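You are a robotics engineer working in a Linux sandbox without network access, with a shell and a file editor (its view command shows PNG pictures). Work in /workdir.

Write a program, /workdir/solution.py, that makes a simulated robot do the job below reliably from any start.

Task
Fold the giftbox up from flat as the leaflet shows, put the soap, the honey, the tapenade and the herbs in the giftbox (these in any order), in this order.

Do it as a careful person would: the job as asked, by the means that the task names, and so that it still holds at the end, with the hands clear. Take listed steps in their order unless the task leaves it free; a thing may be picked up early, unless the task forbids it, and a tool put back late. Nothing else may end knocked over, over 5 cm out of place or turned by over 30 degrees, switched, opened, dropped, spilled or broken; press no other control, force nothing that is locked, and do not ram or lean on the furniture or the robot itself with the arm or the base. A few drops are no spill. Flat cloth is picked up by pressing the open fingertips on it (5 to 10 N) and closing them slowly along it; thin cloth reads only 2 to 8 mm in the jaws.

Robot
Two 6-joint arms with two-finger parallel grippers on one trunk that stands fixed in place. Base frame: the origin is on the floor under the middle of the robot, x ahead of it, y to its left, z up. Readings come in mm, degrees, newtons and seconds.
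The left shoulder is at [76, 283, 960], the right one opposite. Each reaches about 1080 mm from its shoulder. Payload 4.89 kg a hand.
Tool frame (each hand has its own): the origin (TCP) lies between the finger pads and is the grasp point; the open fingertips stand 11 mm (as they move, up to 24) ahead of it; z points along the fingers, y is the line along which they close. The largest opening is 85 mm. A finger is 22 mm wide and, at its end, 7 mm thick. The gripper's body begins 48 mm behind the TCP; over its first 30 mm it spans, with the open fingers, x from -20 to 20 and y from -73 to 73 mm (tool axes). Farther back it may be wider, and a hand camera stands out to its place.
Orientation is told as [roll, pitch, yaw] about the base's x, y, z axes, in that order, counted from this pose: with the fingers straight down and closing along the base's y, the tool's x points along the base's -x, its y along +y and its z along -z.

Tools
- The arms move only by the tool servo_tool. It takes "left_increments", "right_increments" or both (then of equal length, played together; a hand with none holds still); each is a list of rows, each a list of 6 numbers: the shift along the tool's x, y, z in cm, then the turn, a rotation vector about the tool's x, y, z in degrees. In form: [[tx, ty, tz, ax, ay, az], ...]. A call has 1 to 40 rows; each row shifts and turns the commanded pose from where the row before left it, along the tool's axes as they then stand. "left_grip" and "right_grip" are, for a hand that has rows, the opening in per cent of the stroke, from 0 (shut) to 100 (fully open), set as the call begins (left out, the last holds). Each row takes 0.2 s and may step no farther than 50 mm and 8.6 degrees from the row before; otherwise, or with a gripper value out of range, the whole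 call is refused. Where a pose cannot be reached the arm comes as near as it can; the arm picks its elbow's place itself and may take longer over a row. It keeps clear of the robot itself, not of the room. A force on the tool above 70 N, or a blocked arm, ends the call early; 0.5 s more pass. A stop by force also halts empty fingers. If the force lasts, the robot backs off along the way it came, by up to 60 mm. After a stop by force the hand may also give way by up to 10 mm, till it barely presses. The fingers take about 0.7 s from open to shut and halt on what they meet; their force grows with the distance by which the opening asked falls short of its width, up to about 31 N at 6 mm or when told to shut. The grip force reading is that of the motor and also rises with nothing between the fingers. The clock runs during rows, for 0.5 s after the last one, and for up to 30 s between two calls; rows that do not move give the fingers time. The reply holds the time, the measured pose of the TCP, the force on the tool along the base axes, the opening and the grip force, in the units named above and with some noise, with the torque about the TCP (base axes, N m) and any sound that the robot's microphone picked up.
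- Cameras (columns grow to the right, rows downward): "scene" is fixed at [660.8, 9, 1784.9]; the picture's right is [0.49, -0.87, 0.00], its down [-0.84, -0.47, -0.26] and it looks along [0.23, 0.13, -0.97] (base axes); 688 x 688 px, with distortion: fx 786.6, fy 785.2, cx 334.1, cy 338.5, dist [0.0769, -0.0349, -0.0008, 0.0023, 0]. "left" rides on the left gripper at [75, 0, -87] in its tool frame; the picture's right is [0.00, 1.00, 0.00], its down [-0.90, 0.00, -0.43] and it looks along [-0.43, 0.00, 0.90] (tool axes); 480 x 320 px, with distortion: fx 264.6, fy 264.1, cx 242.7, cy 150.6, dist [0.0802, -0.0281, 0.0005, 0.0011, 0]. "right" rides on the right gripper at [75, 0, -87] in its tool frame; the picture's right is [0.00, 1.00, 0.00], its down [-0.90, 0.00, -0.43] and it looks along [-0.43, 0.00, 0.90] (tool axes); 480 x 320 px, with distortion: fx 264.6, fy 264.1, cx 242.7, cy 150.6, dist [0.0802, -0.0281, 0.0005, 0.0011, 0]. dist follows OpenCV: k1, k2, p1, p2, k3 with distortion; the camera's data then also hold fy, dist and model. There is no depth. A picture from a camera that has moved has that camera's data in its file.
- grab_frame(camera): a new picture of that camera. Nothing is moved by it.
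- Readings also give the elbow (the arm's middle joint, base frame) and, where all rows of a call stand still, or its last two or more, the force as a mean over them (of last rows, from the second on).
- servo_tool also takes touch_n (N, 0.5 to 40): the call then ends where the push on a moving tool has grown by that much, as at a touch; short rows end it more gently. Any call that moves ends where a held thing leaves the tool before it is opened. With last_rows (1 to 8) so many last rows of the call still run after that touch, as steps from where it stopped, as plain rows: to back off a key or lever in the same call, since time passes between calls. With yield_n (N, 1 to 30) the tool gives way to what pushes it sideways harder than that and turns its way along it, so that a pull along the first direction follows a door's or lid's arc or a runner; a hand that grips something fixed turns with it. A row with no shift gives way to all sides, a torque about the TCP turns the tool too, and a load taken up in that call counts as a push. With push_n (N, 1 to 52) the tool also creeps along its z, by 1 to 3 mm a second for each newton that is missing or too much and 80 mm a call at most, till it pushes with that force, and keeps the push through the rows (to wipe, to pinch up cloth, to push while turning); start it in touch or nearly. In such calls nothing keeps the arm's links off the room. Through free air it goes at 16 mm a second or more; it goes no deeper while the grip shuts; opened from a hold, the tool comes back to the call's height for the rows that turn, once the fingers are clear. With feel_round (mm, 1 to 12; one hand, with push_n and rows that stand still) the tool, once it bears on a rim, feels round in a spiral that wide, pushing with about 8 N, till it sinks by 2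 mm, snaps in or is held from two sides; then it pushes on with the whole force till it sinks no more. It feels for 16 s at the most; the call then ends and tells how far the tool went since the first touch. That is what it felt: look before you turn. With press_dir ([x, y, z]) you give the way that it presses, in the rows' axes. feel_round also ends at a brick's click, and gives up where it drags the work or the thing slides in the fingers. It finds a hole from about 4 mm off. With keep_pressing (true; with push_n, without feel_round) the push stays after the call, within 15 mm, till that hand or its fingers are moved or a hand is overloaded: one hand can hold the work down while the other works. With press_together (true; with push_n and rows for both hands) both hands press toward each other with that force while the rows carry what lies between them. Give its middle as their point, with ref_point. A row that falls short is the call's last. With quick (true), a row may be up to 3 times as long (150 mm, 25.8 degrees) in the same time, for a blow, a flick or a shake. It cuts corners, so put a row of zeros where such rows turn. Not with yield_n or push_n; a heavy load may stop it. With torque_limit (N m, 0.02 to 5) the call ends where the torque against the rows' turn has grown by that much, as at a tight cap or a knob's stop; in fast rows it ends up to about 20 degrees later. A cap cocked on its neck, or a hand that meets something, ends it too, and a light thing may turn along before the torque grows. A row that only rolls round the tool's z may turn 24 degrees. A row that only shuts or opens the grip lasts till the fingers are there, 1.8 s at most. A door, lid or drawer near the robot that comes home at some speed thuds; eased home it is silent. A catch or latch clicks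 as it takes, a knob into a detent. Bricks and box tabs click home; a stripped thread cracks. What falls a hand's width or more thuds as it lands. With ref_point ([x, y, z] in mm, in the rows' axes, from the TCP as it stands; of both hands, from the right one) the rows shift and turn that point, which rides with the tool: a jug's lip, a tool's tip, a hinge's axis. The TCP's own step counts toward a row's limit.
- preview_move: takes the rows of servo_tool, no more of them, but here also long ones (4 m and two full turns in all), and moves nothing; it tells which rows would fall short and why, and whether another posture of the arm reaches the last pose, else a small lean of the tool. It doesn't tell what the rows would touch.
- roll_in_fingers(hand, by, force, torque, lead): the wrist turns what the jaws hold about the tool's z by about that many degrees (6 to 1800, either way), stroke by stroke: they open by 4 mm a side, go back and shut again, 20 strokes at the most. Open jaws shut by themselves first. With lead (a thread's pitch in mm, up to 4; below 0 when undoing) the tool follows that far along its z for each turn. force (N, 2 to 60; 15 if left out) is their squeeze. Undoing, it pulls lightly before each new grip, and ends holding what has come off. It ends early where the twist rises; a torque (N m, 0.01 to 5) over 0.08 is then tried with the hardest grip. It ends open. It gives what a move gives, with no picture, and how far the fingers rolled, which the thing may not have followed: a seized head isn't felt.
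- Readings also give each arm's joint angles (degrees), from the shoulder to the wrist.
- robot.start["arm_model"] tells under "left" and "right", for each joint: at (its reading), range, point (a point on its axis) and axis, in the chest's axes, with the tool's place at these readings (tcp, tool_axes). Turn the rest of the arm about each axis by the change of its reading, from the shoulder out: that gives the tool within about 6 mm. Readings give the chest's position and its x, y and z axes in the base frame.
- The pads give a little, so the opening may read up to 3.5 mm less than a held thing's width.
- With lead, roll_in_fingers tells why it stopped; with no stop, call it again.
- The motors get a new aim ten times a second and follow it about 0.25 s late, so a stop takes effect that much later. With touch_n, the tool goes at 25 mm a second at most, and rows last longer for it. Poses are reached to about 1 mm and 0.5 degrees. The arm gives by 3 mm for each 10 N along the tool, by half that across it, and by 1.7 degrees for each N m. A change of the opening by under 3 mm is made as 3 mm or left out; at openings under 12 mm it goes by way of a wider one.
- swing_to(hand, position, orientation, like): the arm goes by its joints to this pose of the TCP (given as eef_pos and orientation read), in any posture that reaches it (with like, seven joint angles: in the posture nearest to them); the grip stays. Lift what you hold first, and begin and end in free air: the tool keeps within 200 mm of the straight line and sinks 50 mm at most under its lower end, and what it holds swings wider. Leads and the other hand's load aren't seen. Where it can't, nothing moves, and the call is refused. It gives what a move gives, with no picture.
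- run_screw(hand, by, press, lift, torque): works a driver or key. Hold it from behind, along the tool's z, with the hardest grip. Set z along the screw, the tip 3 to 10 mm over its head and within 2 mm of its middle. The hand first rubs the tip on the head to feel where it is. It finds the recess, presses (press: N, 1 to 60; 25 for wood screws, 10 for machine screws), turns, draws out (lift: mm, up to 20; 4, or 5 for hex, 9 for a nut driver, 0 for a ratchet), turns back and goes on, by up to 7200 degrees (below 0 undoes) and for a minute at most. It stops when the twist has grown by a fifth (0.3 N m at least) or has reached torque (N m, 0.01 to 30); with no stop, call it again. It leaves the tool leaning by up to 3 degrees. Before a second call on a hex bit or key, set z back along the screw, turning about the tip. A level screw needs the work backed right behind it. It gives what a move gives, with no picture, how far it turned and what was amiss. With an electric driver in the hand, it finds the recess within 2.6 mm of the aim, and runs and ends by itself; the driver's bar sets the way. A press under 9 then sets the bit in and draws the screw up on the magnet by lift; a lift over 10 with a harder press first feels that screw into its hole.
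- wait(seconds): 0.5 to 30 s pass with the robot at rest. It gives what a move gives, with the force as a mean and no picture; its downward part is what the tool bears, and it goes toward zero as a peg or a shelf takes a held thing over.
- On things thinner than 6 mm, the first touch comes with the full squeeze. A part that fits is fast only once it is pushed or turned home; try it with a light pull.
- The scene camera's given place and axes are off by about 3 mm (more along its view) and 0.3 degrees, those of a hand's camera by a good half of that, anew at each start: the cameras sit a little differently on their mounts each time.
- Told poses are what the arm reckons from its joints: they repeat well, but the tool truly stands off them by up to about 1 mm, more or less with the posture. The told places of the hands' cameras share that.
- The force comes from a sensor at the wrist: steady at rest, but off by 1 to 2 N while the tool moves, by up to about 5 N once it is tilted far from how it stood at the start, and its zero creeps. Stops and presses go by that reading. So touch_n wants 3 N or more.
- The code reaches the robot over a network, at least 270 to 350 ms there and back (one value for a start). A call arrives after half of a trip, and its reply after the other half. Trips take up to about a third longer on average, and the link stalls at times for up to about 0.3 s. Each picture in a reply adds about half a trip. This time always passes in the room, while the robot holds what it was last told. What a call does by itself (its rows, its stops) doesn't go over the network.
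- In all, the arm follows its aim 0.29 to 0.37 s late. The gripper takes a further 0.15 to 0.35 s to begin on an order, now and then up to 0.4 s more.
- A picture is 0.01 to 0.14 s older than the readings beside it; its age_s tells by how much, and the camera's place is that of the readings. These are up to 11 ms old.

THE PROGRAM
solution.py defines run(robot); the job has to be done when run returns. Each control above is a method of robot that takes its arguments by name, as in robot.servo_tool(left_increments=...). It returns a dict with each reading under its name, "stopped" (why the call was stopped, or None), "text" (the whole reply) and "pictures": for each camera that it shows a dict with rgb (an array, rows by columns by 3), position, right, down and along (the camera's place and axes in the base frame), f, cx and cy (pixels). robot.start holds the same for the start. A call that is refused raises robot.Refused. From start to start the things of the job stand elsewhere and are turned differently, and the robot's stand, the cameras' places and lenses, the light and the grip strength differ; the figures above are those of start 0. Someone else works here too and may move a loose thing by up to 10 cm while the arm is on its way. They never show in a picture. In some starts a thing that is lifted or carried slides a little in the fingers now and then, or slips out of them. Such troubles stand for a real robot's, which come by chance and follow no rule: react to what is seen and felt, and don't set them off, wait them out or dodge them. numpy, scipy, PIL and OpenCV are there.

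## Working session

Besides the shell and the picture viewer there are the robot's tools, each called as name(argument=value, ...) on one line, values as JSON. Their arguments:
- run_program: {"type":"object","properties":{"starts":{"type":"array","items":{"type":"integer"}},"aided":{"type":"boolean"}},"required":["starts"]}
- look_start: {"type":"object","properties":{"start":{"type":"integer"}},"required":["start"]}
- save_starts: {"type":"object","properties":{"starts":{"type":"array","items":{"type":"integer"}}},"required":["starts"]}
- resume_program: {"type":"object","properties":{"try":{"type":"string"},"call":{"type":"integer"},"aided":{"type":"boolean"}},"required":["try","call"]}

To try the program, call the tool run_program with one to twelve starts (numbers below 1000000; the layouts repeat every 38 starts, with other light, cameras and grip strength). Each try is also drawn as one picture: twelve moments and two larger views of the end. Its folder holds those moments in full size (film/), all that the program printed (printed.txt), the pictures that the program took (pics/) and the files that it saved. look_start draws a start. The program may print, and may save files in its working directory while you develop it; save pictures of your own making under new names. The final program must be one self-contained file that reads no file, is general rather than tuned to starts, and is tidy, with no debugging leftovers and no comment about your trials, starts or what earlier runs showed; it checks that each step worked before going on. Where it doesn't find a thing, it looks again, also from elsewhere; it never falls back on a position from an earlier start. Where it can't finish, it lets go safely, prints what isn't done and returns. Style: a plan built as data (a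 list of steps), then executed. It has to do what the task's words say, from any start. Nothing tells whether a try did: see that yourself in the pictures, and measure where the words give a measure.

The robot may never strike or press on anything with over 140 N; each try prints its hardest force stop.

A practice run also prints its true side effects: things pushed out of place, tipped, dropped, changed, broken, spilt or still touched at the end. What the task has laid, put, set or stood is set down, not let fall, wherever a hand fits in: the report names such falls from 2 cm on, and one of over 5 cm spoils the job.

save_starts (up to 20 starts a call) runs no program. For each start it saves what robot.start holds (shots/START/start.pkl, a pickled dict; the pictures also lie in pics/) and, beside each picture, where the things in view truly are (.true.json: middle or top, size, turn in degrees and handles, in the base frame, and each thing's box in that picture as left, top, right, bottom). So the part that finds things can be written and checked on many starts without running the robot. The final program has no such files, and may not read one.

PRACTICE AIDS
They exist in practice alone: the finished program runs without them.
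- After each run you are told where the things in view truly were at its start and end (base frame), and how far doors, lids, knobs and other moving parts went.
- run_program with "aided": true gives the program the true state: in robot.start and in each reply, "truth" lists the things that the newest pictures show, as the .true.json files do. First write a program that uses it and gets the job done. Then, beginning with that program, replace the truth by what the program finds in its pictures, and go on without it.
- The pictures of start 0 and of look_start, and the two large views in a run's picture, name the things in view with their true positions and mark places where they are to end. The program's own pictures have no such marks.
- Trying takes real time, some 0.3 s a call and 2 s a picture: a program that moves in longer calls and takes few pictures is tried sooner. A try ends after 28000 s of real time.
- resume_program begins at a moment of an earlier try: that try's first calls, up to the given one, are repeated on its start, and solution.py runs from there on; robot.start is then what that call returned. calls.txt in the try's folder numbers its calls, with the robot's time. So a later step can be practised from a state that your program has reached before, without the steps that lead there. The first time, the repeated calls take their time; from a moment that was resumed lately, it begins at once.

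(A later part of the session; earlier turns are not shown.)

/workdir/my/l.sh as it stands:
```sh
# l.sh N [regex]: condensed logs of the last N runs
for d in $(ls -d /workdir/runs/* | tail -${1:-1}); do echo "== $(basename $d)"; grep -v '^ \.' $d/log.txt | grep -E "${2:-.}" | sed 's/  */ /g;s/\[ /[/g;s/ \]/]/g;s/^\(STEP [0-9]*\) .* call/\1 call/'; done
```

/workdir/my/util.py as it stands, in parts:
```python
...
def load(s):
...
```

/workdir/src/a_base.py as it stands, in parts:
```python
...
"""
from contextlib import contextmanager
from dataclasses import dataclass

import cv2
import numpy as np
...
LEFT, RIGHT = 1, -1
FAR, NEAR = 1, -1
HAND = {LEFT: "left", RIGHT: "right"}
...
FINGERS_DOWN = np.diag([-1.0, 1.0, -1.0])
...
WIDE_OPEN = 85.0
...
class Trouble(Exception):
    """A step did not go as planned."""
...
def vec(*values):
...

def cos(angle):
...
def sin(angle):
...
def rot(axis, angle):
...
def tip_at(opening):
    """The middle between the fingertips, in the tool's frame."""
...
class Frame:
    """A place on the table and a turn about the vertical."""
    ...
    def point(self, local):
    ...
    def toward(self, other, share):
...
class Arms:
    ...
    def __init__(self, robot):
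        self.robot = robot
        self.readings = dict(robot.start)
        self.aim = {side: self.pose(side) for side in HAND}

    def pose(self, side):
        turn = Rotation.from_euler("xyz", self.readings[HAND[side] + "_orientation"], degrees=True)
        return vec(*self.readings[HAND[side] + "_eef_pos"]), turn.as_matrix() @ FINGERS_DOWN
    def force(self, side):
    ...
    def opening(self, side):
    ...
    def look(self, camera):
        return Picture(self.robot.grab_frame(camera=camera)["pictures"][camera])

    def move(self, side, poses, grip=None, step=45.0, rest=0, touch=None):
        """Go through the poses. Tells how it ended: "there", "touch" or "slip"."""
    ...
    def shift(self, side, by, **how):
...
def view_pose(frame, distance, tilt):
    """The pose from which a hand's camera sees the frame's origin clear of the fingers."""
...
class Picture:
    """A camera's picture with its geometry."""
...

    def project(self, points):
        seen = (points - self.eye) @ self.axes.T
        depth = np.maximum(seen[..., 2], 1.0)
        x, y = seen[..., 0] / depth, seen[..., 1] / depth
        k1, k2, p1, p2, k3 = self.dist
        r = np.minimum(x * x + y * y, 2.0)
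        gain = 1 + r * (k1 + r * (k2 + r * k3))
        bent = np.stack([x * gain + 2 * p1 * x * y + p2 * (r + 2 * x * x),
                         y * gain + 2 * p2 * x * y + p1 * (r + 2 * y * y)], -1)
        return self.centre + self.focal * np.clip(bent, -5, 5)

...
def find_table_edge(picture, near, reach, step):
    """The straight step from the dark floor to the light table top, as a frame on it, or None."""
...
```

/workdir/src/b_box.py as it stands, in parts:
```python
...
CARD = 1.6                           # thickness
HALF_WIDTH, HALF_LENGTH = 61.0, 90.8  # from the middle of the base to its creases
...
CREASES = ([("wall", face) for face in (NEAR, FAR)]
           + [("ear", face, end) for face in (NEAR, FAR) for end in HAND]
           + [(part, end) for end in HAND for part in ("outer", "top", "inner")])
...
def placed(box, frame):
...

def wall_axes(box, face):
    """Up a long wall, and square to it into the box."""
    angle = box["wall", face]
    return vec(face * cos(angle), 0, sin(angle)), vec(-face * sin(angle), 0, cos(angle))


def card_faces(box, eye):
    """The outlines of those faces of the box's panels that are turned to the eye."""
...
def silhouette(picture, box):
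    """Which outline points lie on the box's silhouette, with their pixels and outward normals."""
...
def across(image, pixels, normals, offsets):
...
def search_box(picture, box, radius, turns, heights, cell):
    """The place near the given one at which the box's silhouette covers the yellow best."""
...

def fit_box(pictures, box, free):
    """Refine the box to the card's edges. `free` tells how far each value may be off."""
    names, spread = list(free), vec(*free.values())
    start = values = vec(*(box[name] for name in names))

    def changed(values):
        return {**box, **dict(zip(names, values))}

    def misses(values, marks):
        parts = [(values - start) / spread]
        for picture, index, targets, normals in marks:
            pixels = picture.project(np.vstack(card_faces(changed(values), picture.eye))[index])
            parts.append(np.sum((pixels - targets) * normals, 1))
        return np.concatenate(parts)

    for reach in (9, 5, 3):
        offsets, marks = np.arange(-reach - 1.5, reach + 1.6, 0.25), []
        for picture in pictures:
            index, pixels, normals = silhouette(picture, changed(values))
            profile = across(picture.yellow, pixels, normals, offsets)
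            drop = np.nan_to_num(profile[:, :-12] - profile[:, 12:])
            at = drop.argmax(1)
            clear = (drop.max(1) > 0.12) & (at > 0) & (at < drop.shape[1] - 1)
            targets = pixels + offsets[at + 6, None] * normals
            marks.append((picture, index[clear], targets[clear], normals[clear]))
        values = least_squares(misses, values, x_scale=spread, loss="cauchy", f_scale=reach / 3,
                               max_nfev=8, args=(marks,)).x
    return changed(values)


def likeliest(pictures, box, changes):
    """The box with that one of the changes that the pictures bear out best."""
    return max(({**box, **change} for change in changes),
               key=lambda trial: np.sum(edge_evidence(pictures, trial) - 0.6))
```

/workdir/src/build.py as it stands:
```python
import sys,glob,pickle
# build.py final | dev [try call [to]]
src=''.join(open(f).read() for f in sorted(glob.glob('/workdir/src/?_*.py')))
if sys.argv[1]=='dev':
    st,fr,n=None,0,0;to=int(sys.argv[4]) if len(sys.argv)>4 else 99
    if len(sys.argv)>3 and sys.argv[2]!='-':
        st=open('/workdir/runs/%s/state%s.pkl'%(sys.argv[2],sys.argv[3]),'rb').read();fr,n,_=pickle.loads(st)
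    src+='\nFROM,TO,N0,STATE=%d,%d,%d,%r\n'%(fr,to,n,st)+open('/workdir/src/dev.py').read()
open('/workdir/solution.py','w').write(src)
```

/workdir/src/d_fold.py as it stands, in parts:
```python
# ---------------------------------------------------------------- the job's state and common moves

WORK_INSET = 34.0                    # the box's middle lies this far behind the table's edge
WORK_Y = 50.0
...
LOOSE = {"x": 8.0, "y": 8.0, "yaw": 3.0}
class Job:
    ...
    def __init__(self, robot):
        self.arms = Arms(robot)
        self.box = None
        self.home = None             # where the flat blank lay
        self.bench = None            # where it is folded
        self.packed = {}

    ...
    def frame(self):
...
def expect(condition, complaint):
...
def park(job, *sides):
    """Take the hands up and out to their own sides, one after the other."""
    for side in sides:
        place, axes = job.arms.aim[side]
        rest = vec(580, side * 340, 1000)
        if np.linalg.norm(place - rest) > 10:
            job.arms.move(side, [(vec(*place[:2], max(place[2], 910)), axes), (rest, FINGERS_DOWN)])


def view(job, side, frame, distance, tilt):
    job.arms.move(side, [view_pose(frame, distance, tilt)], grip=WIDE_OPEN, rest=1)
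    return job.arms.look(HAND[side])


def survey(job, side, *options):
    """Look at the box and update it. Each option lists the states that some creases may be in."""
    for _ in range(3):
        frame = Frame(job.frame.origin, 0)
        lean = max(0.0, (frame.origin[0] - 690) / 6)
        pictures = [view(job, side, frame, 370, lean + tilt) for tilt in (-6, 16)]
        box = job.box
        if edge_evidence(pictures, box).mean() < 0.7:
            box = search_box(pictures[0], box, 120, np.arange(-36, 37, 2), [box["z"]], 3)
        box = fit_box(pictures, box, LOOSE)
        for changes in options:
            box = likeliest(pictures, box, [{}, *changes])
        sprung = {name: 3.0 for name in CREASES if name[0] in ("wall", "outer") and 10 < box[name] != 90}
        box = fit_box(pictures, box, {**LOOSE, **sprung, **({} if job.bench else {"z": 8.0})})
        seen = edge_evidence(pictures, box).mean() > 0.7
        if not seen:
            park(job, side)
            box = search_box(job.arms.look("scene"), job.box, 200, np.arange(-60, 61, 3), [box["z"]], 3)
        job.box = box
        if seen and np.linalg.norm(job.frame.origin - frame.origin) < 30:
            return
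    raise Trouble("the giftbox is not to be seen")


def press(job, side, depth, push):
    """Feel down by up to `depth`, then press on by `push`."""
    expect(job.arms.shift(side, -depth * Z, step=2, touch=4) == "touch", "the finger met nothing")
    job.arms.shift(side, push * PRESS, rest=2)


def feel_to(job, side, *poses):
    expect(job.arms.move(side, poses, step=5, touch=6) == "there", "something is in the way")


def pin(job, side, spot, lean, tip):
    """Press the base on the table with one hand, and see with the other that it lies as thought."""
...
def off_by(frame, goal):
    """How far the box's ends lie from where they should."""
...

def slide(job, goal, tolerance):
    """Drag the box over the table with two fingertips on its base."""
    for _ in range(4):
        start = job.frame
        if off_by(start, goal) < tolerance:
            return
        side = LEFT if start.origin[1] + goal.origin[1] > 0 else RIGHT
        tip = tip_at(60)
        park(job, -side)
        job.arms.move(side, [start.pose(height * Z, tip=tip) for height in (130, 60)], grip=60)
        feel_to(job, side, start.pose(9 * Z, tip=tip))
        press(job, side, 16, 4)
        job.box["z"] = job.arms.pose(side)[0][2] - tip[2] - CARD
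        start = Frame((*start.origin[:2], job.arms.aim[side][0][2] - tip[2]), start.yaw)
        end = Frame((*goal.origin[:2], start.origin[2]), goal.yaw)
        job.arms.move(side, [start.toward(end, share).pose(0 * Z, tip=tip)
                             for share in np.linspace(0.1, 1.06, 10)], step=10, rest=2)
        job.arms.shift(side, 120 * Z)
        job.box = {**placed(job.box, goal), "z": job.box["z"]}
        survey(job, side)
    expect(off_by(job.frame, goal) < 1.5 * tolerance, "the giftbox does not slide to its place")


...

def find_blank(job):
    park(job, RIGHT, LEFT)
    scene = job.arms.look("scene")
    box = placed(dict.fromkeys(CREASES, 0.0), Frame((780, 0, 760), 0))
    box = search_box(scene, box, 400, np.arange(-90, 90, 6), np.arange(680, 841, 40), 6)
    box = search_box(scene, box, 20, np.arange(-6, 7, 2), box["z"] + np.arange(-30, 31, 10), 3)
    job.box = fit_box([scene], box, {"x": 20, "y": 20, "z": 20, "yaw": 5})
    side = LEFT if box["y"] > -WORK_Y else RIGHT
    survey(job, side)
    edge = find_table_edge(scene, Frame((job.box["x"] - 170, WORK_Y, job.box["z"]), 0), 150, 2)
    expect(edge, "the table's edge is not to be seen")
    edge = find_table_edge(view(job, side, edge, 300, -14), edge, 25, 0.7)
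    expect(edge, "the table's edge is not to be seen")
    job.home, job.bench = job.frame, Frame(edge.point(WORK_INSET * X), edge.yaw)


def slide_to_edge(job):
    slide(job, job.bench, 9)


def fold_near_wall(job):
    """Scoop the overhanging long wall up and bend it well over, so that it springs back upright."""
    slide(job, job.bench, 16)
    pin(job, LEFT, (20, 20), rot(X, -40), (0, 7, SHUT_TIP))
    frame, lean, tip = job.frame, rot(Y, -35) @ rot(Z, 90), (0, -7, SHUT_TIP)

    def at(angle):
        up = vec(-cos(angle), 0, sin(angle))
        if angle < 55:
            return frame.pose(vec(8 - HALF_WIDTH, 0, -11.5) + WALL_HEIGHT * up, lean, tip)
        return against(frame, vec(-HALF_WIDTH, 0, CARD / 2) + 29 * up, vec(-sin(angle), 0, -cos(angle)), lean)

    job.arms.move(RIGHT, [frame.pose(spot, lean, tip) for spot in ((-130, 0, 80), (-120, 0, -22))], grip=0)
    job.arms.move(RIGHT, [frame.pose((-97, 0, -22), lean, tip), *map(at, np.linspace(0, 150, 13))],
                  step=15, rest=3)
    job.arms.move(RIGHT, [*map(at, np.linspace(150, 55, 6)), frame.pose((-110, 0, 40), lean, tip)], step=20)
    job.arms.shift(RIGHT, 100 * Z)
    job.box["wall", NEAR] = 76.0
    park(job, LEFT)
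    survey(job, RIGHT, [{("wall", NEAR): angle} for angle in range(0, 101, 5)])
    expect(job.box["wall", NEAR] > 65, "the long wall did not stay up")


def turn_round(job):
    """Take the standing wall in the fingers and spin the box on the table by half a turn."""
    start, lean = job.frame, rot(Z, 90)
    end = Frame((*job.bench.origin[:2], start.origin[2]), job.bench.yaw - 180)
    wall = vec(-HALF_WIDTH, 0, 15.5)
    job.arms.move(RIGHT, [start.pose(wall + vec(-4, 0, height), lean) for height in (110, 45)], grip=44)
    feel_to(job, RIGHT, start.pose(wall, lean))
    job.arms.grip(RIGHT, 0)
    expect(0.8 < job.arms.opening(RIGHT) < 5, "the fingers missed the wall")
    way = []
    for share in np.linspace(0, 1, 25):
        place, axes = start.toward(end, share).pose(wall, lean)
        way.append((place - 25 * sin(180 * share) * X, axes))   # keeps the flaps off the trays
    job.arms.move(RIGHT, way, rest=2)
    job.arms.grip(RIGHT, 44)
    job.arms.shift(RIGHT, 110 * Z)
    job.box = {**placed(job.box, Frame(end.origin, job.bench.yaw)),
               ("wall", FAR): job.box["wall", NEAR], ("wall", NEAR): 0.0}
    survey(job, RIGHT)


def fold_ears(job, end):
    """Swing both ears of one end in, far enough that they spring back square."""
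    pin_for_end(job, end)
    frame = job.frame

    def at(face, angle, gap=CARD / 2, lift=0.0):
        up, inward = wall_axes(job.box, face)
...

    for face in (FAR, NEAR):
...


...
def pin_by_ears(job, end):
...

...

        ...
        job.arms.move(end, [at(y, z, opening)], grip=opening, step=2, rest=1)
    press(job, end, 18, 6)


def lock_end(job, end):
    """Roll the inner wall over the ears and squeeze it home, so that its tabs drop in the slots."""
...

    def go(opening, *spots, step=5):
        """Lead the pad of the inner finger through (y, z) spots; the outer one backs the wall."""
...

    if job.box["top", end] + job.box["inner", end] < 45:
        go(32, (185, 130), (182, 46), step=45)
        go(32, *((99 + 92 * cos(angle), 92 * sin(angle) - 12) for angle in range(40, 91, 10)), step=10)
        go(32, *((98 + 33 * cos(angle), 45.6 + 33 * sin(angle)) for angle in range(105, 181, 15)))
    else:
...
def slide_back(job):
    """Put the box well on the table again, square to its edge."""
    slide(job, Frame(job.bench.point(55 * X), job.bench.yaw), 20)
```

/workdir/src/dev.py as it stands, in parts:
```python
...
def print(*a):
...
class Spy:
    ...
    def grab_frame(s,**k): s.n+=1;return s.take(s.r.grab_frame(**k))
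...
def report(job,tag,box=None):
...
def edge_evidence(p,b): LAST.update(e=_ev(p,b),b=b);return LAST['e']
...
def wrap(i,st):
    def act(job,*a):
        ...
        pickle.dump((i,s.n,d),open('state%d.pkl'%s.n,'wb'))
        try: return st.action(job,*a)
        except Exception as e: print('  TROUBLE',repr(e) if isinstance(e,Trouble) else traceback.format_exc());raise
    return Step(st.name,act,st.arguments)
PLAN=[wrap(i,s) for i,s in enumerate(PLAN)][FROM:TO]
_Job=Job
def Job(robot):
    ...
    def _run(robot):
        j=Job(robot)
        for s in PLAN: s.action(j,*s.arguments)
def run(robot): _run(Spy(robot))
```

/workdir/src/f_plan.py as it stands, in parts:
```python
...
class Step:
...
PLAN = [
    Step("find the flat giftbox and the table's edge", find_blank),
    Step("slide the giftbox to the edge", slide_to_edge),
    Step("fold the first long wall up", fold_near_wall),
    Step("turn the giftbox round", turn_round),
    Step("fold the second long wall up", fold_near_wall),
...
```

View /workdir/runs/024_start29/film.png

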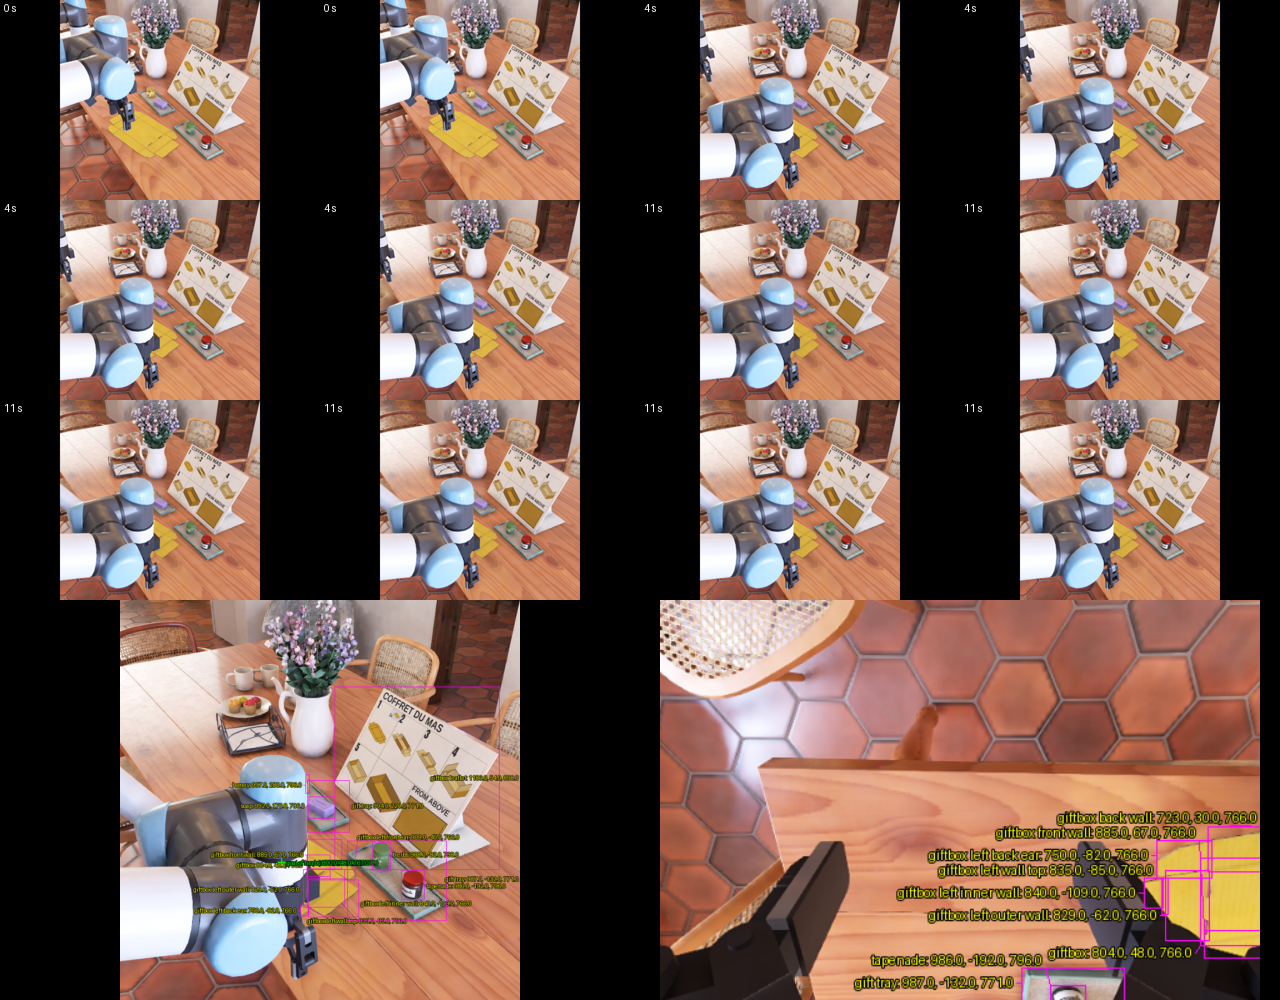

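```bash
cd /workdir && head -9 runs/024_start29/log.txt; cat runs/024_start29/printed.txt | head -3; python3 - <<'E'
import sys;sys.path.insert(0,'/workdir/my')
import util,numpy as np
print(' '.join('%d:%s'%(s,','.join('%d'%v for v in util.load(s)[0]['pictures']['scene']['position'])) for s in range(40)))
E
grep -E 'SURV|touch' runs/024_start1/log.txt | cut -c1-60; sed -n '/STEP 9/,$p' runs/024_start11/log.txt | sed 's/  */ /g'
```

```text
STEP 0 find the flat giftbox and the table's edge call 0 t 0
 .1 r [ 579.5 -339.9  999.5] F [ 0.7 -0.1  0.5] w 85.3 oF -0.3 
 .2 l [580.  340.2 999.6] F [ 0.1 -0.1  0.3] w 85.3 oF 0.6 
 .4 l [848.   38.2 932.8] F [ 1.  -3.3  0.2] w 85.3 oF -0.3 
 .6 l [823.   37.6 876.9] F [ 1.3 -4.2  0. ] w 85.3 oF 0.0 stopped in row 4 (left hand): the arm was blocked (forearm on something outside)
  TEXT 6 ['the left forearm leant on something, up to 87 N', 'hardest press of base, trunk or arm so far: 80 N', 'stops so far: 1']
  TROUBLE Traceback (most recent call last):
  File "solution.py", line 754, in survey
    try: _survey(job,side,*a)
Traceback (most recent call last):
  File "solution.py", line 754, in survey
    try: _survey(job,side,*a)
0:660,9,1784 1:615,241,1713 2:486,87,1709 3:604,-109,1762 4:512,-44,1696 5:631,92,1737 6:620,-158,1761 7:708,33,1799 8:571,-92,1708 9:707,96,1746 10:673,42,1778 11:632,10,1775 12:470,29,1710 13:487,-56,1727 14:393,-36,2073 15:554,-154,1725 16:664,356,1724 17:645,207,1788 18:644,68,1723 19:651,48,1762 20:588,62,1718 21:645,203,1770 22:614,-52,1724 23:362,80,2018 24:583,-194,1708 25:701,120,1730 26:683,-19,1781 27:644,298,1696 28:599,80,1800 29:335,-802,1610 30:523,-115,1748 31:697,-185,1726 32:628,-184,1691 33:370,-38,1916 34:588,-83,1718 35:482,67,1715 36:616,316,1679 37:704,-175,1746 38:617,247,1734 39:647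,63,1772
  SURVEYl q1.00 [787.1 230.2 764.3] 32.4  ERR [ 1.1  1.2 -0.
 .12 l [786.7 230.1 785.6] F [ 0.3 -0.7  1.2] w 60.4 oF 0.2 
  SURVEYl q1.00 [685.4  71.8 764.9] 8.2  ERR [-0.6  1.8 -0.1
 .22 l [684.4  71.4 785.7] F [-0.2  0.4  1.3] w 60.0 oF -0.4
  SURVEYl q1.00 [681.7  54.8 764.9] 4.8  ERR [-0.3  1.8 -0.1
 .32 l [680.4  54.6 785.7] F [-0.3 -0.6  1.8] w 60.0 oF -0.2
  SURVEYl q1.00 [680.4  52.6 765. ] 4.2  ERR [-0.6  1.6  0. 
 .42 l [680.5  52.  785.6] F [-0.7  0.8  2.3] w 60.0 oF -1.1
  SURVEYl q1.00 [680.3  51.8 764.9] 4.1  ERR [-0.7  1.8 -0.1
STEP 9 roll the left end wall over and lock it call 130 t 307.0
 .131 r [630.6 -46.1 834.3] F [-0.2 0.1 1. ] w 52.4 oF -0.3 
 .132 r [630.6 -46.4 832.2] F [-0.5 -0.2 4.3] w 44.0 oF -0.2 
 .133 r [630.4 -43.2 828.2] F [-0.3 -0.9 3.6] w 34.0 oF -0.3 
 .134 r [631. -33.8 822.6] F [-0.3 -0.1 3.7] w 26.8 oF -0.1 
 .135 r [631.3 -34.1 820.1] F [0. 0.9 2.4] w 26.4 oF -0.2 touch
 .136 r [629.7 -33.8 816.4] F [1.4 1.1 6.4] w 28.0 oF 0.0 
 .137 l [636.2 164.8 846.4] F [-0.1 -0.5 0.1] w 32.0 oF 6.9 
 .138 l [635.2 127.5 828.7] F [ 0. -0.3 -0.4] w 32.0 oF 6.5 
 .139 l [635.3 124.1 820.3] F [-0.3 -0.2 0.5] w 28.0 oF 6.5 
 .140 l [635.3 129.6 800.2] F [-0.4 -0.5 0. ] w 20.8 oF 6.7 
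 .141 l [635.4 130.6 794. ] F [-0.5 -0.1 2.1] w 18.0 oF 6.5 
 .142 l [635.4 131.9 793.5] F [-0.2 -0.8 0.7] w 12.0 oF 6.1 
 .143 l [635.1 134.9 794.5] F [-0.5 2.2 -0.2] w 2.0 oF 6.7 
 .144 l [635.3 134.1 794.3] F [-0.1 -0.4 0. ] w 80.4 oF 6.3 
 .145 l [ 578.4 341.1 1000.5] F [-0.6 -0.5 0.1] w 80.4 oF 6.1 
 .146 r [629.3 -34.2 943.5] F [-0.3 -0.2 -0.6] w 25.2 oF 0.1 
 .147 r [ 651.2 45.4 1036.9] F [ 0.2 0.2 -0.5] w 85.2 oF -0.2 
 .149 r [ 547.8 43.4 1024.4] F [-0.8 -0.5 0. ] w 85.2 oF 0.2 
 SURVEYr q0.91 [632.6 43.8 764.6] -1.0 w-1=78 w+1=78 o+1=30 o-1=41 ERR [ 2.6 -1.2 -0.4] -0.0 BW=77 FW=77 LBE=84 LFE=84 LOW=42 RBE=83 RFE=85 ROW=29
 TROUBLE Trouble('the end wall sprang open again')
```

```bash
cd /workdir/src && python3 - <<'E'
import re
def sub(f,a,b,new):
    s=open(f).read();i=s.index(a);j=s.index(b,i+1) if b else len(s);open(f,'w').write(s[:i]+new+s[j:])
def rep(f,a,b):
    s=open(f).read();assert a in s,a;open(f,'w').write(s.replace(a,b))
open('/workdir/src/ed.py','w').write('''def sub(f,a,b,new):
    s=open(f).read();i=s.index(a);j=s.index(b,i+1) if b else len(s);open(f,'w').write(s[:i]+new+s[j:])
def rep(f,a,b):
    s=open(f).read();assert a in s,a;open(f,'w').write(s.replace(a,b))
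''')
rep('a_base.py','from contextlib import contextmanager\n','from copy import copy\n')
rep('a_base.py','''        self.aim = {side: self.pose(side) for side in HAND}

    def pose''','''        self.aim = {side: self.pose(side) for side in HAND}
        self.mounts = {}             # how far each camera sits off its told place

    def pose''')
rep('a_base.py','''        return Picture(self.robot.grab_frame(camera=camera)["pictures"][camera])
''','''        picture = Picture(self.robot.grab_frame(camera=camera)["pictures"][camera])
        return picture.remounted(self.mounts.get(camera, np.zeros(6)))
''')
rep('a_base.py','''    def project(self, points):''','''    def remounted(self, error):
        """The same picture, with the camera shifted and turned along its own axes."""
        other = copy(self)
        other.eye = self.eye + error[:3] @ self.axes
        other.axes = Rotation.from_rotvec(error[3:], degrees=True).as_matrix() @ self.axes
        return other

    def project(self, points):''')
sub('b_box.py','def fit_box','def likeliest','''def edge_marks(picture, box, reach):
    """Where the card truly ends, within `reach` pixels of each point of the silhouette."""
    offsets = np.arange(-reach - 1.5, reach + 1.6, 0.25)
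    index, pixels, normals = silhouette(picture, box)
    profile = across(picture.yellow, pixels, normals, offsets)
    drop = np.nan_to_num(profile[:, :-12] - profile[:, 12:])
    at = drop.argmax(1)
    clear = (drop.max(1) > 0.12) & (at > 0) & (at < drop.shape[1] - 1)
    return index[clear], (pixels + offsets[at + 6, None] * normals)[clear], normals[clear]


def fit_edges(model, spread):
    """The corrections, each about as large as its spread, that lay a model on the card's edges.

    The model turns corrections into pictures and a box.
    """
    def misses(values, marks):
        pictures, box = model(values)
        parts = [values / spread]
        for picture, (index, targets, normals) in zip(pictures, marks):
            pixels = picture.project(np.vstack(card_faces(box, picture.eye))[index])
            parts.append(np.sum((pixels - targets) * normals, 1) / 3)
        return np.concatenate(parts)

    values = np.zeros(len(spread))
    for reach in (9, 5, 3):
        pictures, box = model(values)
        marks = [edge_marks(picture, box, reach) for picture in pictures]
        values = least_squares(misses, values, x_scale=spread, loss="cauchy", f_scale=reach / 7,
                               max_nfev=8, args=(marks,)).x
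    return values


def corrected(box, names, values):
    return {**box, **{name: box[name] + value for name, value in zip(names, values)}}


def fit_box(pictures, box, free):
    """Refine the box. `free` tells which of its values may be off, and how far."""
    return corrected(box, free, fit_edges(lambda values: (pictures, corrected(box, free, values)),
                                          vec(*free.values())))


def fit_mount(pictures, box):
    """How a camera sits off its told place, from pictures of the box taken from all round."""
    def model(values):
        return ([picture.remounted(values[:6]) for picture in pictures],
                corrected(box, ("x", "y", "yaw"), values[6:]))

    return fit_edges(model, vec(1.5, 1.5, 2.5, 0.2, 0.2, 0.2, 8, 8, 3))[:6]


''')
f='d_fold.py'
rep(f,'vec(580, side * 340, 1000)','vec(580, WORK_Y + side * 350, 1000)')
sub(f,'def view(','def press(','''def view(job, side, frame, distance, tilt):
    job.arms.move(side, [view_pose(frame, distance, tilt)], grip=WIDE_OPEN, rest=1)
    return job.arms.look(HAND[side])


def overviews(job):
    """Pictures of the whole work area, from one place after another."""
    park(job, RIGHT, LEFT)
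    yield job.arms.look("scene")
    for side in HAND:
        for tilt in (0, 20):
            job.arms.move(side, [(vec(700, WORK_Y + side * 90, 1130), rot(Y, -tilt) @ FINGERS_DOWN)],
                          grip=WIDE_OPEN, rest=1)
            picture = job.arms.look(HAND[side])
            park(job, side)
            yield picture


def spot_box(pictures, box, heights):
    """Search the pictures for the box, until one shows it clearly."""
    for picture in pictures:
        found = search_box(picture, box, 400, np.arange(-90, 90, 6), heights, 6)
        near = heights if len(heights) == 1 else found["z"] + np.arange(-30, 31, 10)
        found = search_box(picture, found, 20, np.arange(-6, 7, 2), near, 3)
        found = fit_box([picture], found, LOOSE)
        if edge_evidence([picture], found).mean() > 0.75:
            return found
    raise Trouble("the giftbox is not to be seen")


def survey(job, side, *options):
    """Look at the box and update it. Each option lists the states that some creases may be in."""
    for _ in range(3):
        place, box = job.frame.origin, job.box
        lean = np.clip((place[0] - 690) / 6, 0, 22)
        pictures = [view(job, side, Frame(place + side * aside * Y, 0), 370, lean + tilt)
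                    for aside, tilt in ((-75, 14), (75, -6))]
        if edge_evidence(pictures, box).mean() < 0.7:
            box = search_box(pictures[1], box, 120, np.arange(-36, 37, 2), [box["z"]], 3)
        box = fit_box(pictures, box, LOOSE if job.bench else {**LOOSE, "z": 10.0})
        for changes in options:
            box = likeliest(pictures, box, [{}, *changes])
        sprung = {name: 3.0 for name in CREASES if name[0] in ("wall", "outer") and 10 < box[name] != 90}
        box = fit_box(pictures, box, {**LOOSE, **sprung})
        seen = edge_evidence(pictures, box).mean() > 0.7
        job.box = box if seen else spot_box(overviews(job), job.box, [job.box["z"]])
        if seen and np.linalg.norm(job.frame.origin - place) < 30:
            return
    raise Trouble("the giftbox is not to be seen clearly")


''')
rep(f,'        self.home = None             # where the flat blank lay\n        self.bench = None            # where it is folded','        self.bench = None            # where the box is folded')
sub(f,'def slide(','# ------','''def drag_flat(job, goal):
    """Drag the flat blank with two fingertips. It turns only while it slides, hence the detour."""
    start, tip = job.frame, tip_at(80)
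    side = LEFT if start.origin[1] > 0 else RIGHT
    park(job, -side)
    job.arms.move(side, [start.pose(height * Z, tip=tip) for height in (110, 40)], grip=80)
    feel_to(job, side, start.pose(10 * Z, tip=tip))
    press(job, side, 20, 4)
    height = job.arms.pose(side)[0][2] - tip[2] - CARD
    start = Frame((*start.origin[:2], job.arms.aim[side][0][2] - tip[2]), start.yaw)
    end = Frame((*goal.origin[:2], start.origin[2]), goal.yaw)
    way = end.origin - start.origin
    detour = np.clip(4 * abs(end.yaw - start.yaw) - np.linalg.norm(way) / 2, 0, 70) * side * Y
    job.arms.move(side, [Frame(start.origin + 1.05 * share * way + sin(180 * share) * detour,
                               start.yaw + 1.15 * share * (end.yaw - start.yaw)).pose(0 * Z, tip=tip)
                         for share in np.linspace(0.1, 1, 10)], rest=1)
    job.arms.shift(side, 120 * Z)
    job.box = {**placed(job.box, goal), "z": height}
    survey(job, side)


def lead_by_wall(job, face, goal):
    """Take a standing long wall in the fingers and lead the box over the table."""
    start, lean, wall = job.frame, rot(Z, 90), vec(face * HALF_WIDTH, 0, 15.5)
    end = Frame((*goal.origin[:2], start.origin[2]), goal.yaw)
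    park(job, LEFT)
    job.arms.move(RIGHT, [start.pose(wall + vec(4 * face, 0, height), lean) for height in (110, 42)], grip=44)
    feel_to(job, RIGHT, start.pose(wall, lean))
    job.arms.grip(RIGHT, 0)
    held = 0.8 < job.arms.opening(RIGHT) < 5
    if held:
        swerve = -abs(end.yaw - start.yaw) / 7 * X   # keeps the turning flaps off the trays
        way = [(start.toward(end, share).pose(wall, lean), share) for share in np.linspace(0, 1, 25)]
        job.arms.move(RIGHT, [(place + sin(180 * share) * swerve, axes) for (place, axes), share in way], rest=2)
    place, axes = job.arms.pose(RIGHT)
    job.arms.grip(RIGHT, 44)
    job.arms.shift(RIGHT, 110 * Z)
    expect(held, "the fingers missed the wall")
    yaw = np.degrees(np.arctan2(-axes[1, 1], -axes[0, 1]))
    job.box = placed(job.box, Frame((*(place - rot(Z, yaw) @ wall)[:2], start.origin[2]), yaw))
    if abs(yaw) > 90:
        job.box = turned_round(job.box)
    survey(job, RIGHT)


def slide(job, goal, tolerance):
    """Bring the box to a place on the table."""
    for _ in range(4):
        if off_by(job.frame, goal) < tolerance:
            return
        standing = [face for face in (NEAR, FAR) if job.box["wall", face] > 60]
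        if standing:
            lead_by_wall(job, standing[0], goal)
        else:
            drag_flat(job, goal)
    expect(off_by(job.frame, goal) < 1.5 * tolerance, "the giftbox does not slide to its place")


''')
rep('b_box.py','def wall_axes','''def turned_round(box):
    """The same box, told from its other side."""
    mirrored = {name: box[(name[0], *(-sign for sign in name[1:]))] for name in CREASES}
    return {**box, **mirrored, "yaw": box["yaw"] % 360 - 180}


def wall_axes''')
sub(f,'def find_blank','def fold_near_wall','''def find_blank(job):
    first = Picture(job.arms.robot.start["pictures"]["scene"])
    flat = placed(dict.fromkeys(CREASES, 0.0), Frame((780, 0, 760), 0))
    job.box = spot_box(chain([first], overviews(job)), flat, np.arange(720, 801, 40))
    side = LEFT if job.box["y"] > 0 else RIGHT
    park(job, -side)
    survey(job, side)
    edge = Frame((job.box["x"] - 135, WORK_Y, job.box["z"]), 0)
    for distance, reach, step in ((360, 110, 2), (300, 25, 0.7)):
        edge = find_table_edge(view(job, side, edge, distance, -13), edge, reach, step)
        expect(edge, "the table's edge is not to be seen")
    job.bench = Frame(edge.point(WORK_INSET * X), edge.yaw)


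def slide_to_edge(job):
    slide(job, job.bench, 22)


def calibrate(job, side):
    """Learn how a hand's camera sits on its mount, with the flat blank as the target."""
    park(job, -side)
    job.arms.mounts.pop(HAND[side], None)
    place = job.frame.origin
    pictures = [view(job, side, Frame(place, turn), distance, tilt)
                for turn, distance, tilt in ((85, 360, -13), (0, 260, 0), (-85, 360, -13), (0, 370, 10))]
    mount = fit_mount(pictures, job.box)
    pictures = [picture.remounted(mount) for picture in pictures]
    box = fit_box(pictures, job.box, LOOSE)
    expect(min(edge_evidence([picture], box).mean() for picture in pictures) > 0.6, "the views disagree")
    job.box, job.arms.mounts[HAND[side]] = box, mount


''')
rep('a_base.py','from dataclasses import dataclass\n','from dataclasses import dataclass\nfrom itertools import chain\n')
rep(f,'slide(job, job.bench, 16)','slide(job, job.bench, 28)')
sub(f,'def turn_round','def fold_ears','''def turn_round(job):
    """Spin the box by half a turn, so that the other long wall overhangs the table."""
    if job.box["wall", FAR] < 60:
        lead_by_wall(job, NEAR, Frame(job.bench.origin, job.bench.yaw - 180))
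    expect(job.box["wall", FAR] > 60, "the giftbox did not turn")


''')
sub(f,'''    press(job, end, 18, 6)''','def lock_end','''    for z in range(24, 11, -3):
        job.arms.move(end, [at(78, z, 24)], grip=24, step=2, rest=1)
        if job.arms.force(end)[2] > 11:
            return
    raise Trouble("the fingers missed the ears")


''')
sub(f,'''        go(32, (185, 130)''','''        go(32, *((98''','''        arms.move(end, [under(28, 115, 110), under(28, 115), under(28, 80)], grip=0)
        arms.move(end, [under(angle, 80) for angle in range(30, 91, 6)], rest=1)
        go(16, (99, 80))
''')
rep(f,'''    if job.box["top", end] + job''','''    def under(angle, radius):
        """The back of the inner finger lies against the flap's underside."""
        spot = vec(0, end * (HALF_LENGTH + 1 + radius * cos(angle)), radius * sin(angle))
        return frame.pose(spot, rot(X, -end * min(90 - angle, 45)), tip_at(30) - end * 22 * Y)

    if job.box["top", end] + job''')
rep(f,'''        arms.move(end, [under(28, 115, 110), under(28, 115), under(28, 80)], grip=0)
        arms.move(end, [under(angle, 80) for angle in range(30, 91, 6)], rest=1)
        go(16, (99, 80))
        go(32, *((98''','''        arms.move(end, [under(50, 170), under(25, 115), under(31, 80)], grip=30)
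        arms.move(end, [under(angle, 80) for angle in range(36, 91, 6)], rest=1)
        go(30, *((98''')
rep(f,"slide(job, Frame(job.bench.point(55 * X), job.bench.yaw), 20)","slide(job, Frame(job.bench.point(60 * X), job.bench.yaw), 15)")
rep('f_plan.py','''    Step("fold the first long''','''    Step("calibrate the left camera", calibrate, (LEFT,)),
    Step("calibrate the right camera", calibrate, (RIGHT,)),
    Step("fold the first long''')
rep('dev.py',"LAST={}","LAST={'e':np.zeros(1),'b':None}")
rep('dev.py',"        try: return st.action(job,*a)\n","        try:\n            st.action(job,*a)\n            if 'calib' in st.name: report(job,'  CALIB %s'%np.array2string(job.arms.mounts[HAND[a[0]]],precision=2))\n            if i==0: print('  BENCH',job.bench.origin,job.bench.yaw)\n")
rep('dev.py',"        for s in PLAN: s.action(j,*s.arguments)","        try:\n            for s in PLAN: s.action(j,*s.arguments)\n        except Exception: pass")
E
python3 build.py dev
```

```text
(no output)
```

run_program(starts=[1,11], aided=true)

```text
start 1: the program ran to its end; ended at 542 s after 229 calls; force stops 0; side effects: none; picture: runs/025_start1/film.png
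truly, at the start (base frame, mm): giftbox middle [786.0, 229.0, 766.0], turned 122.0 degrees; soap middle [993.0, 262.0, 786.0], turned -77.0 degrees; giftbox inside top [783.0, 227.0, 767.0], turned 122.0 degrees; honey middle [996.0, 372.0, 796.0], turned -92.0 degrees; tapenade middle [986.0, -92.0, 796.0], turned -91.0 degrees; herbs middle [988.0, 18.0, 798.0], turned -91.0 degrees; giftbox right inner wall middle [700.0, 366.0, 766.0], turned to 0.0 degrees (shut 90.0, open 0.0); giftbox right wall top middle [713.0, 345.0, 766.0], turned to 0.0 degrees (shut 90.0, open 0.0); giftbox right outer wall middle [726.0, 325.0, 766.0], turned to 0.0 degrees (shut 90.0, open 0.0); giftbox right back ear middle [656.0, 283.0, 766.0], turned to 0.0 degrees (shut 90.0, open 0.0); giftbox right front ear middle [794.0, 370.0, 766.0], turned to 0.0 degrees (shut 90.0, open 0.0); giftbox back wall middle [716.0, 185.0, 766.0], turned to -0.0 degrees (shut 90.0, open 0.0); giftbox left back ear middle [778.0, 89.0, 766.0], turned to 0.0 degrees (shut 90.0, open 0.0); giftbox front wall middle [856.0, 273.0, 766.0], turned to 0.0 degrees (shut 90.0, open 0.0); giftbox left wall top middle [859.0, 113.0, 766.0], turned to 0.0 degrees (shut 90.0, open 0.0); giftbox left inner wall middle [872.0, 93.0, 766.0], turned to 0.0 degrees (shut 90.0, open 0.0)
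truly, at the end (base frame, mm): giftbox middle [735.0, 50.0, 766.0], turned -91.0 degrees; soap middle [993.0, 262.0, 786.0], turned -77.0 degrees; giftbox inside top [739.0, 50.0, 767.0], turned -91.0 degrees; honey middle [996.0, 372.0, 796.0], turned -92.0 degrees; tapenade middle [986.0, -92.0, 796.0], turned -91.0 degrees; herbs middle [988.0, 18.0, 798.0], turned -91.0 degrees; giftbox right wall top middle [734.0, -39.0, 810.0], turned to 83.1 degrees (shut 90.0, open 0.0); giftbox right inner wall middle [734.0, -36.0, 789.0], turned to 95.9 degrees (shut 90.0, open 0.0); giftbox right outer wall middle [734.0, -41.0, 788.0], turned to 89.4 degrees (shut 90.0, open 0.0); giftbox right front ear middle [699.0, -39.0, 787.0], turned to 89.5 degrees (shut 90.0, open 0.0); giftbox right back ear middle [770.0, -39.0, 789.0], turned to 89.5 degrees (shut 90.0, open 0.0); giftbox front wall middle [674.0, 50.0, 788.0], turned to 89.5 degrees (shut 90.0, open 0.0); giftbox back wall middle [797.0, 49.0, 788.0], turned to 85.3 degrees (shut 90.0, open 0.0); giftbox left wall top middle [735.0, 139.0, 810.0], turned to 83.4 degrees (shut 90.0, open 0.0); giftbox left inner wall middle [735.0, 136.0, 789.0], turned to 95.6 degrees (shut 90.0, open 0.0); giftbox left outer wall middle [736.0, 141.0, 788.0], turned to 89.4 degrees (shut 90.0, open 0.0)
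truly, parts that move: giftbox right inner wall turns from 90 (shut) to 0 (open) degrees: 0 at the start, 0 to 105.4 on the way, 95.9 at the end; giftbox right wall top turns from 90 (shut) to 0 (open) degrees: 0 at the start, 0 to 103.4 on the way, 83.1 at the end; giftbox right outer wall turns from 90 (shut) to 0 (open) degrees: 0 at the start, 0 to 90.6 on the way, 89.4 at the end; giftbox right back ear turns from 90 (shut) to 0 (open) degrees: 0 at the start, -8 to 154.7 on the way, 89.5 at the end; giftbox right front ear turns from 90 (shut) to 0 (open) degrees: 0 at the start, -6.4 to 166.6 on the way, 89.5 at the end; giftbox back wall turns from 90 (shut) to 0 (open) degrees: -0 at the start, -0 to 141.6 on the way, 85.3 at the end; giftbox left back ear turns from 90 (shut) to 0 (open) degrees: 0 at the start, -8 to 154.3 on the way, 89.5 at the end; giftbox front wall turns from 90 (shut) to 0 (open) degrees: 0 at the start, 0 to 140.9 on the way, 89.5 at the end

start 11: the program ran to its end; ended at 419 s after 181 calls; force stops 0; side effects: none; picture: runs/025_start11/film.png
truly, at the start (base frame, mm): giftbox middle [697.0, 65.0, 766.0], turned -105.0 degrees; soap middle [921.0, 167.0, 786.0], turned -74.0 degrees; giftbox inside top [701.0, 64.0, 767.0], turned -105.0 degrees; honey middle [919.0, 277.0, 796.0], turned -89.0 degrees; tapenade middle [918.0, -192.0, 796.0], turned -97.0 degrees; herbs middle [932.0, -83.0, 798.0], turned -97.0 degrees; giftbox right inner wall middle [656.0, -91.0, 766.0], turned to 0.0 degrees (shut 90.0, open 0.0); giftbox right wall top middle [662.0, -68.0, 766.0], turned to 0.0 degrees (shut 90.0, open 0.0); giftbox right back ear middle [747.0, -67.0, 766.0], turned to 0.0 degrees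 (shut 90.0, open 0.0); giftbox left front ear middle [647.0, 197.0, 766.0], turned to 0.0 degrees (shut 90.0, open 0.0); giftbox right outer wall middle [668.0, -44.0, 766.0], turned to 0.0 degrees (shut 90.0, open 0.0); gift tray middle [925.0, -133.0, 771.0], turned -97.0 degrees; giftbox left inner wall middle [737.0, 221.0, 766.0], turned to 0.0 degrees (shut 90.0, open 0.0); giftbox left wall top middle [731.0, 198.0, 766.0], turned to 0.0 degrees (shut 90.0, open 0.0); giftbox left outer wall middle [725.0, 174.0, 766.0], turned to 0.0 degrees (shut 90.0, open 0.0); giftbox right front ear middle [589.0, -26.0, 766.0], turned to 0.0 degrees (shut 90.0, open 0.0)
truly, at the end (base frame, mm): giftbox middle [627.0, 50.0, 766.0], turned 90.0 degrees; soap middle [921.0, 167.0, 786.0], turned -74.0 degrees; giftbox inside top [623.0, 50.0, 767.0], turned 90.0 degrees; honey middle [919.0, 277.0, 796.0], turned -89.0 degrees; tapenade middle [918.0, -192.0, 796.0], turned -97.0 degrees; herbs middle [932.0, -83.0, 798.0], turned -97.0 degrees; giftbox left inner wall middle [625.0, -94.0, 812.0], turned to 1.4 degrees (shut 90.0, open 0.0); giftbox left front ear middle [666.0, -43.0, 792.0], turned to 81.8 degrees (shut 90.0, open 0.0); giftbox left wall top middle [626.0, -76.0, 796.0], turned to 1.3 degrees (shut 90.0, open 0.0); giftbox left back ear middle [586.0, -39.0, 792.0], turned to 88.6 degrees (shut 90.0, open 0.0); giftbox left outer wall middle [626.0, -58.0, 780.0], turned to 40.0 degrees (shut 90.0, open 0.0); giftbox front wall middle [693.0, 49.0, 788.0], turned to 76.6 degrees (shut 90.0, open 0.0); giftbox back wall middle [561.0, 51.0, 787.0], turned to 76.4 degrees (shut 90.0, open 0.0); giftbox right inner wall middle [628.0, 205.0, 796.0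], turned to 1.2 degrees (shut 90.0, open 0.0); giftbox right front ear middle [668.0, 142.0, 792.0], turned to 81.7 degrees (shut 90.0, open 0.0); giftbox right back ear middle [587.0, 141.0, 792.0], turned to 84.8 degrees (shut 90.0, open 0.0)
truly, parts that move: giftbox right inner wall turns from 90 (shut) to 0 (open) degrees: 0 at the start, 0 to 3.9 on the way, 1.2 at the end; giftbox right wall top turns from 90 (shut) to 0 (open) degrees: 0 at the start, 0 to 4.8 on the way, 1.1 at the end; giftbox right back ear turns from 90 (shut) to 0 (open) degrees: 0 at the start, -11.1 to 158.9 on the way, 84.8 at the end; giftbox left front ear turns from 90 (shut) to 0 (open) degrees: 0 at the start, -11.6 to 153.8 on the way, 81.8 at the end; giftbox right outer wall turns from 90 (shut) to 0 (open) degrees: 0 at the start, 0 to 80.9 on the way, 24.2 at the end; giftbox left inner wall turns from 90 (shut) to 0 (open) degrees: 0 at the start, 0 to 3.4 on the way, 1.4 at the end; giftbox left wall top turns from 90 (shut) to 0 (open) degrees: 0 at the start, 0 to 4.2 on the way, 1.3 at the end; giftbox left outer wall turns from 90 (shut) to 0 (open) degrees: 0 at the start, 0 to 82.5 on the way, 40 at the end
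```

```bash
cd /workdir; my/l.sh 2 'SURV|TROU|TEXT|CALIB|BENCH|Error' 
```

```text
== 025_start1
 SURVEYl q1.00 [786.9 230.6 764.] 32.4 ERR [0.9 1.6 -1.] 0.4 
 BENCH [678.8 49.5 764.] -0.9999999999999913
 SURVEYl q1.00 [705.4 93.9 764.] 14.8 ERR [0.4 1.9 -1.] -0.2 
 SURVEYl q1.00 [682.9 57.6 764.] 6.6 ERR [-0.1 1.6 -1.] 0.6 
 SURVEYl q1.00 [679.6 52.3 764.1] 2.4 ERR [0.6 2.3 -0.9] 0.4 
 CALIB [-1.39 -2.46 0.2 0.22 0.07 0.02] [678.7 50.5 764.1] 2.5 ERR [-0.3 0.5 -0.9] 0.5 
 CALIB [0.15 -1.87 3.7 0.27 -0.03 -0.01] [679. 50.3 764.1] 2.4 ERR [-0. 0.3 -0.9] 0.4 
 SURVEYr q0.98 [679.2 50.8 764.1] 2.2 w-1=75 ERR [0.2 -0.2 -0.9] 0.2 BW=75
 SURVEYr q1.00 [676.3 50.8 764.1] -0.6 w+1=76 ERR [-0.7 -0.2 -0.9] 0.4 BW=75
 SURVEYr q0.97 [676.2 51.8 764.1] -0.5 w-1=74 w+1=77 ERR [-0.8 -0.2 -0.9] 0.5 BW=75 FW=75
 SURVEYr q0.99 [675.6 51.2 764.1] -0.7 w-1=70 w+1=72 ERR [-0.4 0.2 -0.9] 0.3 BW=71 FW=70 LBE=82 LFE=86
 SURVEYl q0.99 [675.6 51.2 764.1] -0.3 w-1=69 w+1=73 ERR [-0.4 -0.8 -0.9] 0.7 BW=71 FW=69 LBE=82 LFE=86 RBE=82 RFE=89
 SURVEYl q0.99 [675.8 51.2 764.1] -0.3 w-1=69 w+1=73 o-1=40 ERR [-0.2 -0.8 -0.9] 0.7 BW=71 FW=69 LBE=82 LFE=86 RBE=82 RFE=89 ROW=40
 SURVEYr q0.95 [674.8 51.9 764.1] -0.7 w-1=69 w+1=73 o+1=41 o-1=40 ERR [-0.2 -0.1 -0.9] 0.3 BW=71 FW=69 LBE=82 LFE=86 LOW=40 RBE=82 RFE=89 ROW=40
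 SURVEYr q0.81 [674.5 55.6 764.1] -0.5 w-1=84 w+1=74 o+1=90 o-1=39 ERR [-0.5 0.6 -0.9] 0.5 BW=91 FW=84 LBE=90 LFE=90 LIW=97 LOW=89 LWT=82 RBE=88 RFE=89 ROW=40
 SURVEYl q0.98 [673.7 54.8 764.1] -0.4 w-1=85 w+1=87 o+1=90 o-1=90 ERR [-1.3 -0.2 -0.9] 0.6 BW=86 FW=85 LBE=90 LFE=90 LIW=96 LOW=89 LWT=83 RBE=90 RFE=90 RIW=97 ROW=89 RWT=82
 SURVEYr q0.89 [734.1 49.7 764.1] 0.1 w-1=90 w+1=88 o+1=90 o-1=90 ERR [-0.9 -0.3 -0.9] 1.1 BW=85 FW=90 LBE=90 LFE=90 LIW=96 LOW=89 LWT=83 RBE=90 RFE=90 RIW=96 ROW=89 RWT=83
== 025_start11
 SURVEYl q1.00 [697.1 67.4 765.3] -14.3 ERR [0.1 2.4 0.3] 0.7 
 BENCH [631.7 48.6 765.3] -1.0599999999999914
 SURVEYl q1.00 [679.6 74.7 764.6] -10.9 ERR [0.6 1.7 -0.4] 0.1 
 SURVEYl q1.00 [632.6 54.3 763.6] -1.4 ERR [0.6 2.3 -1.4] 0.6 
 CALIB [-0.37 -1.56 1.92 0.01 0.17 0.03] [632. 53. 763.6] -1.6 ERR [-0. 1. -1.4] 0.4 
 CALIB [3.09 -3.54 1.19 0.09 -0.02 0.01] [631.9 52.6 763.6] -1.7 ERR [-0.1 0.6 -1.4] 0.3 
 SURVEYr q0.99 [631.7 52.8 763.6] -1.7 w-1=75 ERR [-0.3 -0.2 -1.4] 0.3 FW=76
 SURVEYr q0.99 [628.7 49.2 763.6] -0.6 w+1=77 ERR [-1.3 0.2 -1.4] 0.4 FW=76
 SURVEYr q0.99 [628.7 50. 763.6] -0.4 w-1=77 w+1=78 ERR [-0.3 0. -1.4] 0.6 BW=76 FW=76
 SURVEYr q0.98 [630.1 49.2 763.6] -0.4 w-1=70 w+1=76 ERR [2.1 0.2 -1.4] 0.6 BW=72 FW=72 RBE=85 RFE=82
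 SURVEYl q0.99 [629. 49.7 763.6] -0.4 w-1=72 w+1=75 ERR [1. 0.7 -1.4] 0.6 BW=72 FW=72 LBE=88 LFE=82 RBE=85 RFE=82
 SURVEYl q0.98 [628.5 50.4 763.6] -0.3 w-1=71 w+1=75 o-1=42 ERR [0.5 0.4 -1.4] -0.3 BW=72 FW=72 LBE=88 LFE=82 LOW=40 RBE=85 RFE=82
 SURVEYr q0.85 [629.1 51.3 763.6] -1.0 w-1=70 w+1=77 o+1=51 o-1=40 ERR [2.1 1.3 -1.4] 0.0 BW=72 FW=72 LBE=88 LFE=82 LOW=40 RBE=85 RFE=82 ROW=40
 SURVEYr q0.93 [626.5 51.1 763.6] -0.6 w-1=78 w+1=78 o+1=24 o-1=41 ERR [-0.5 1.1 -1.4] -0.6 BW=76 FW=77 LBE=89 LFE=82 LOW=40 RBE=85 RFE=82 ROW=24
 TROUBLE Trouble('the end wall sprang open again')
```

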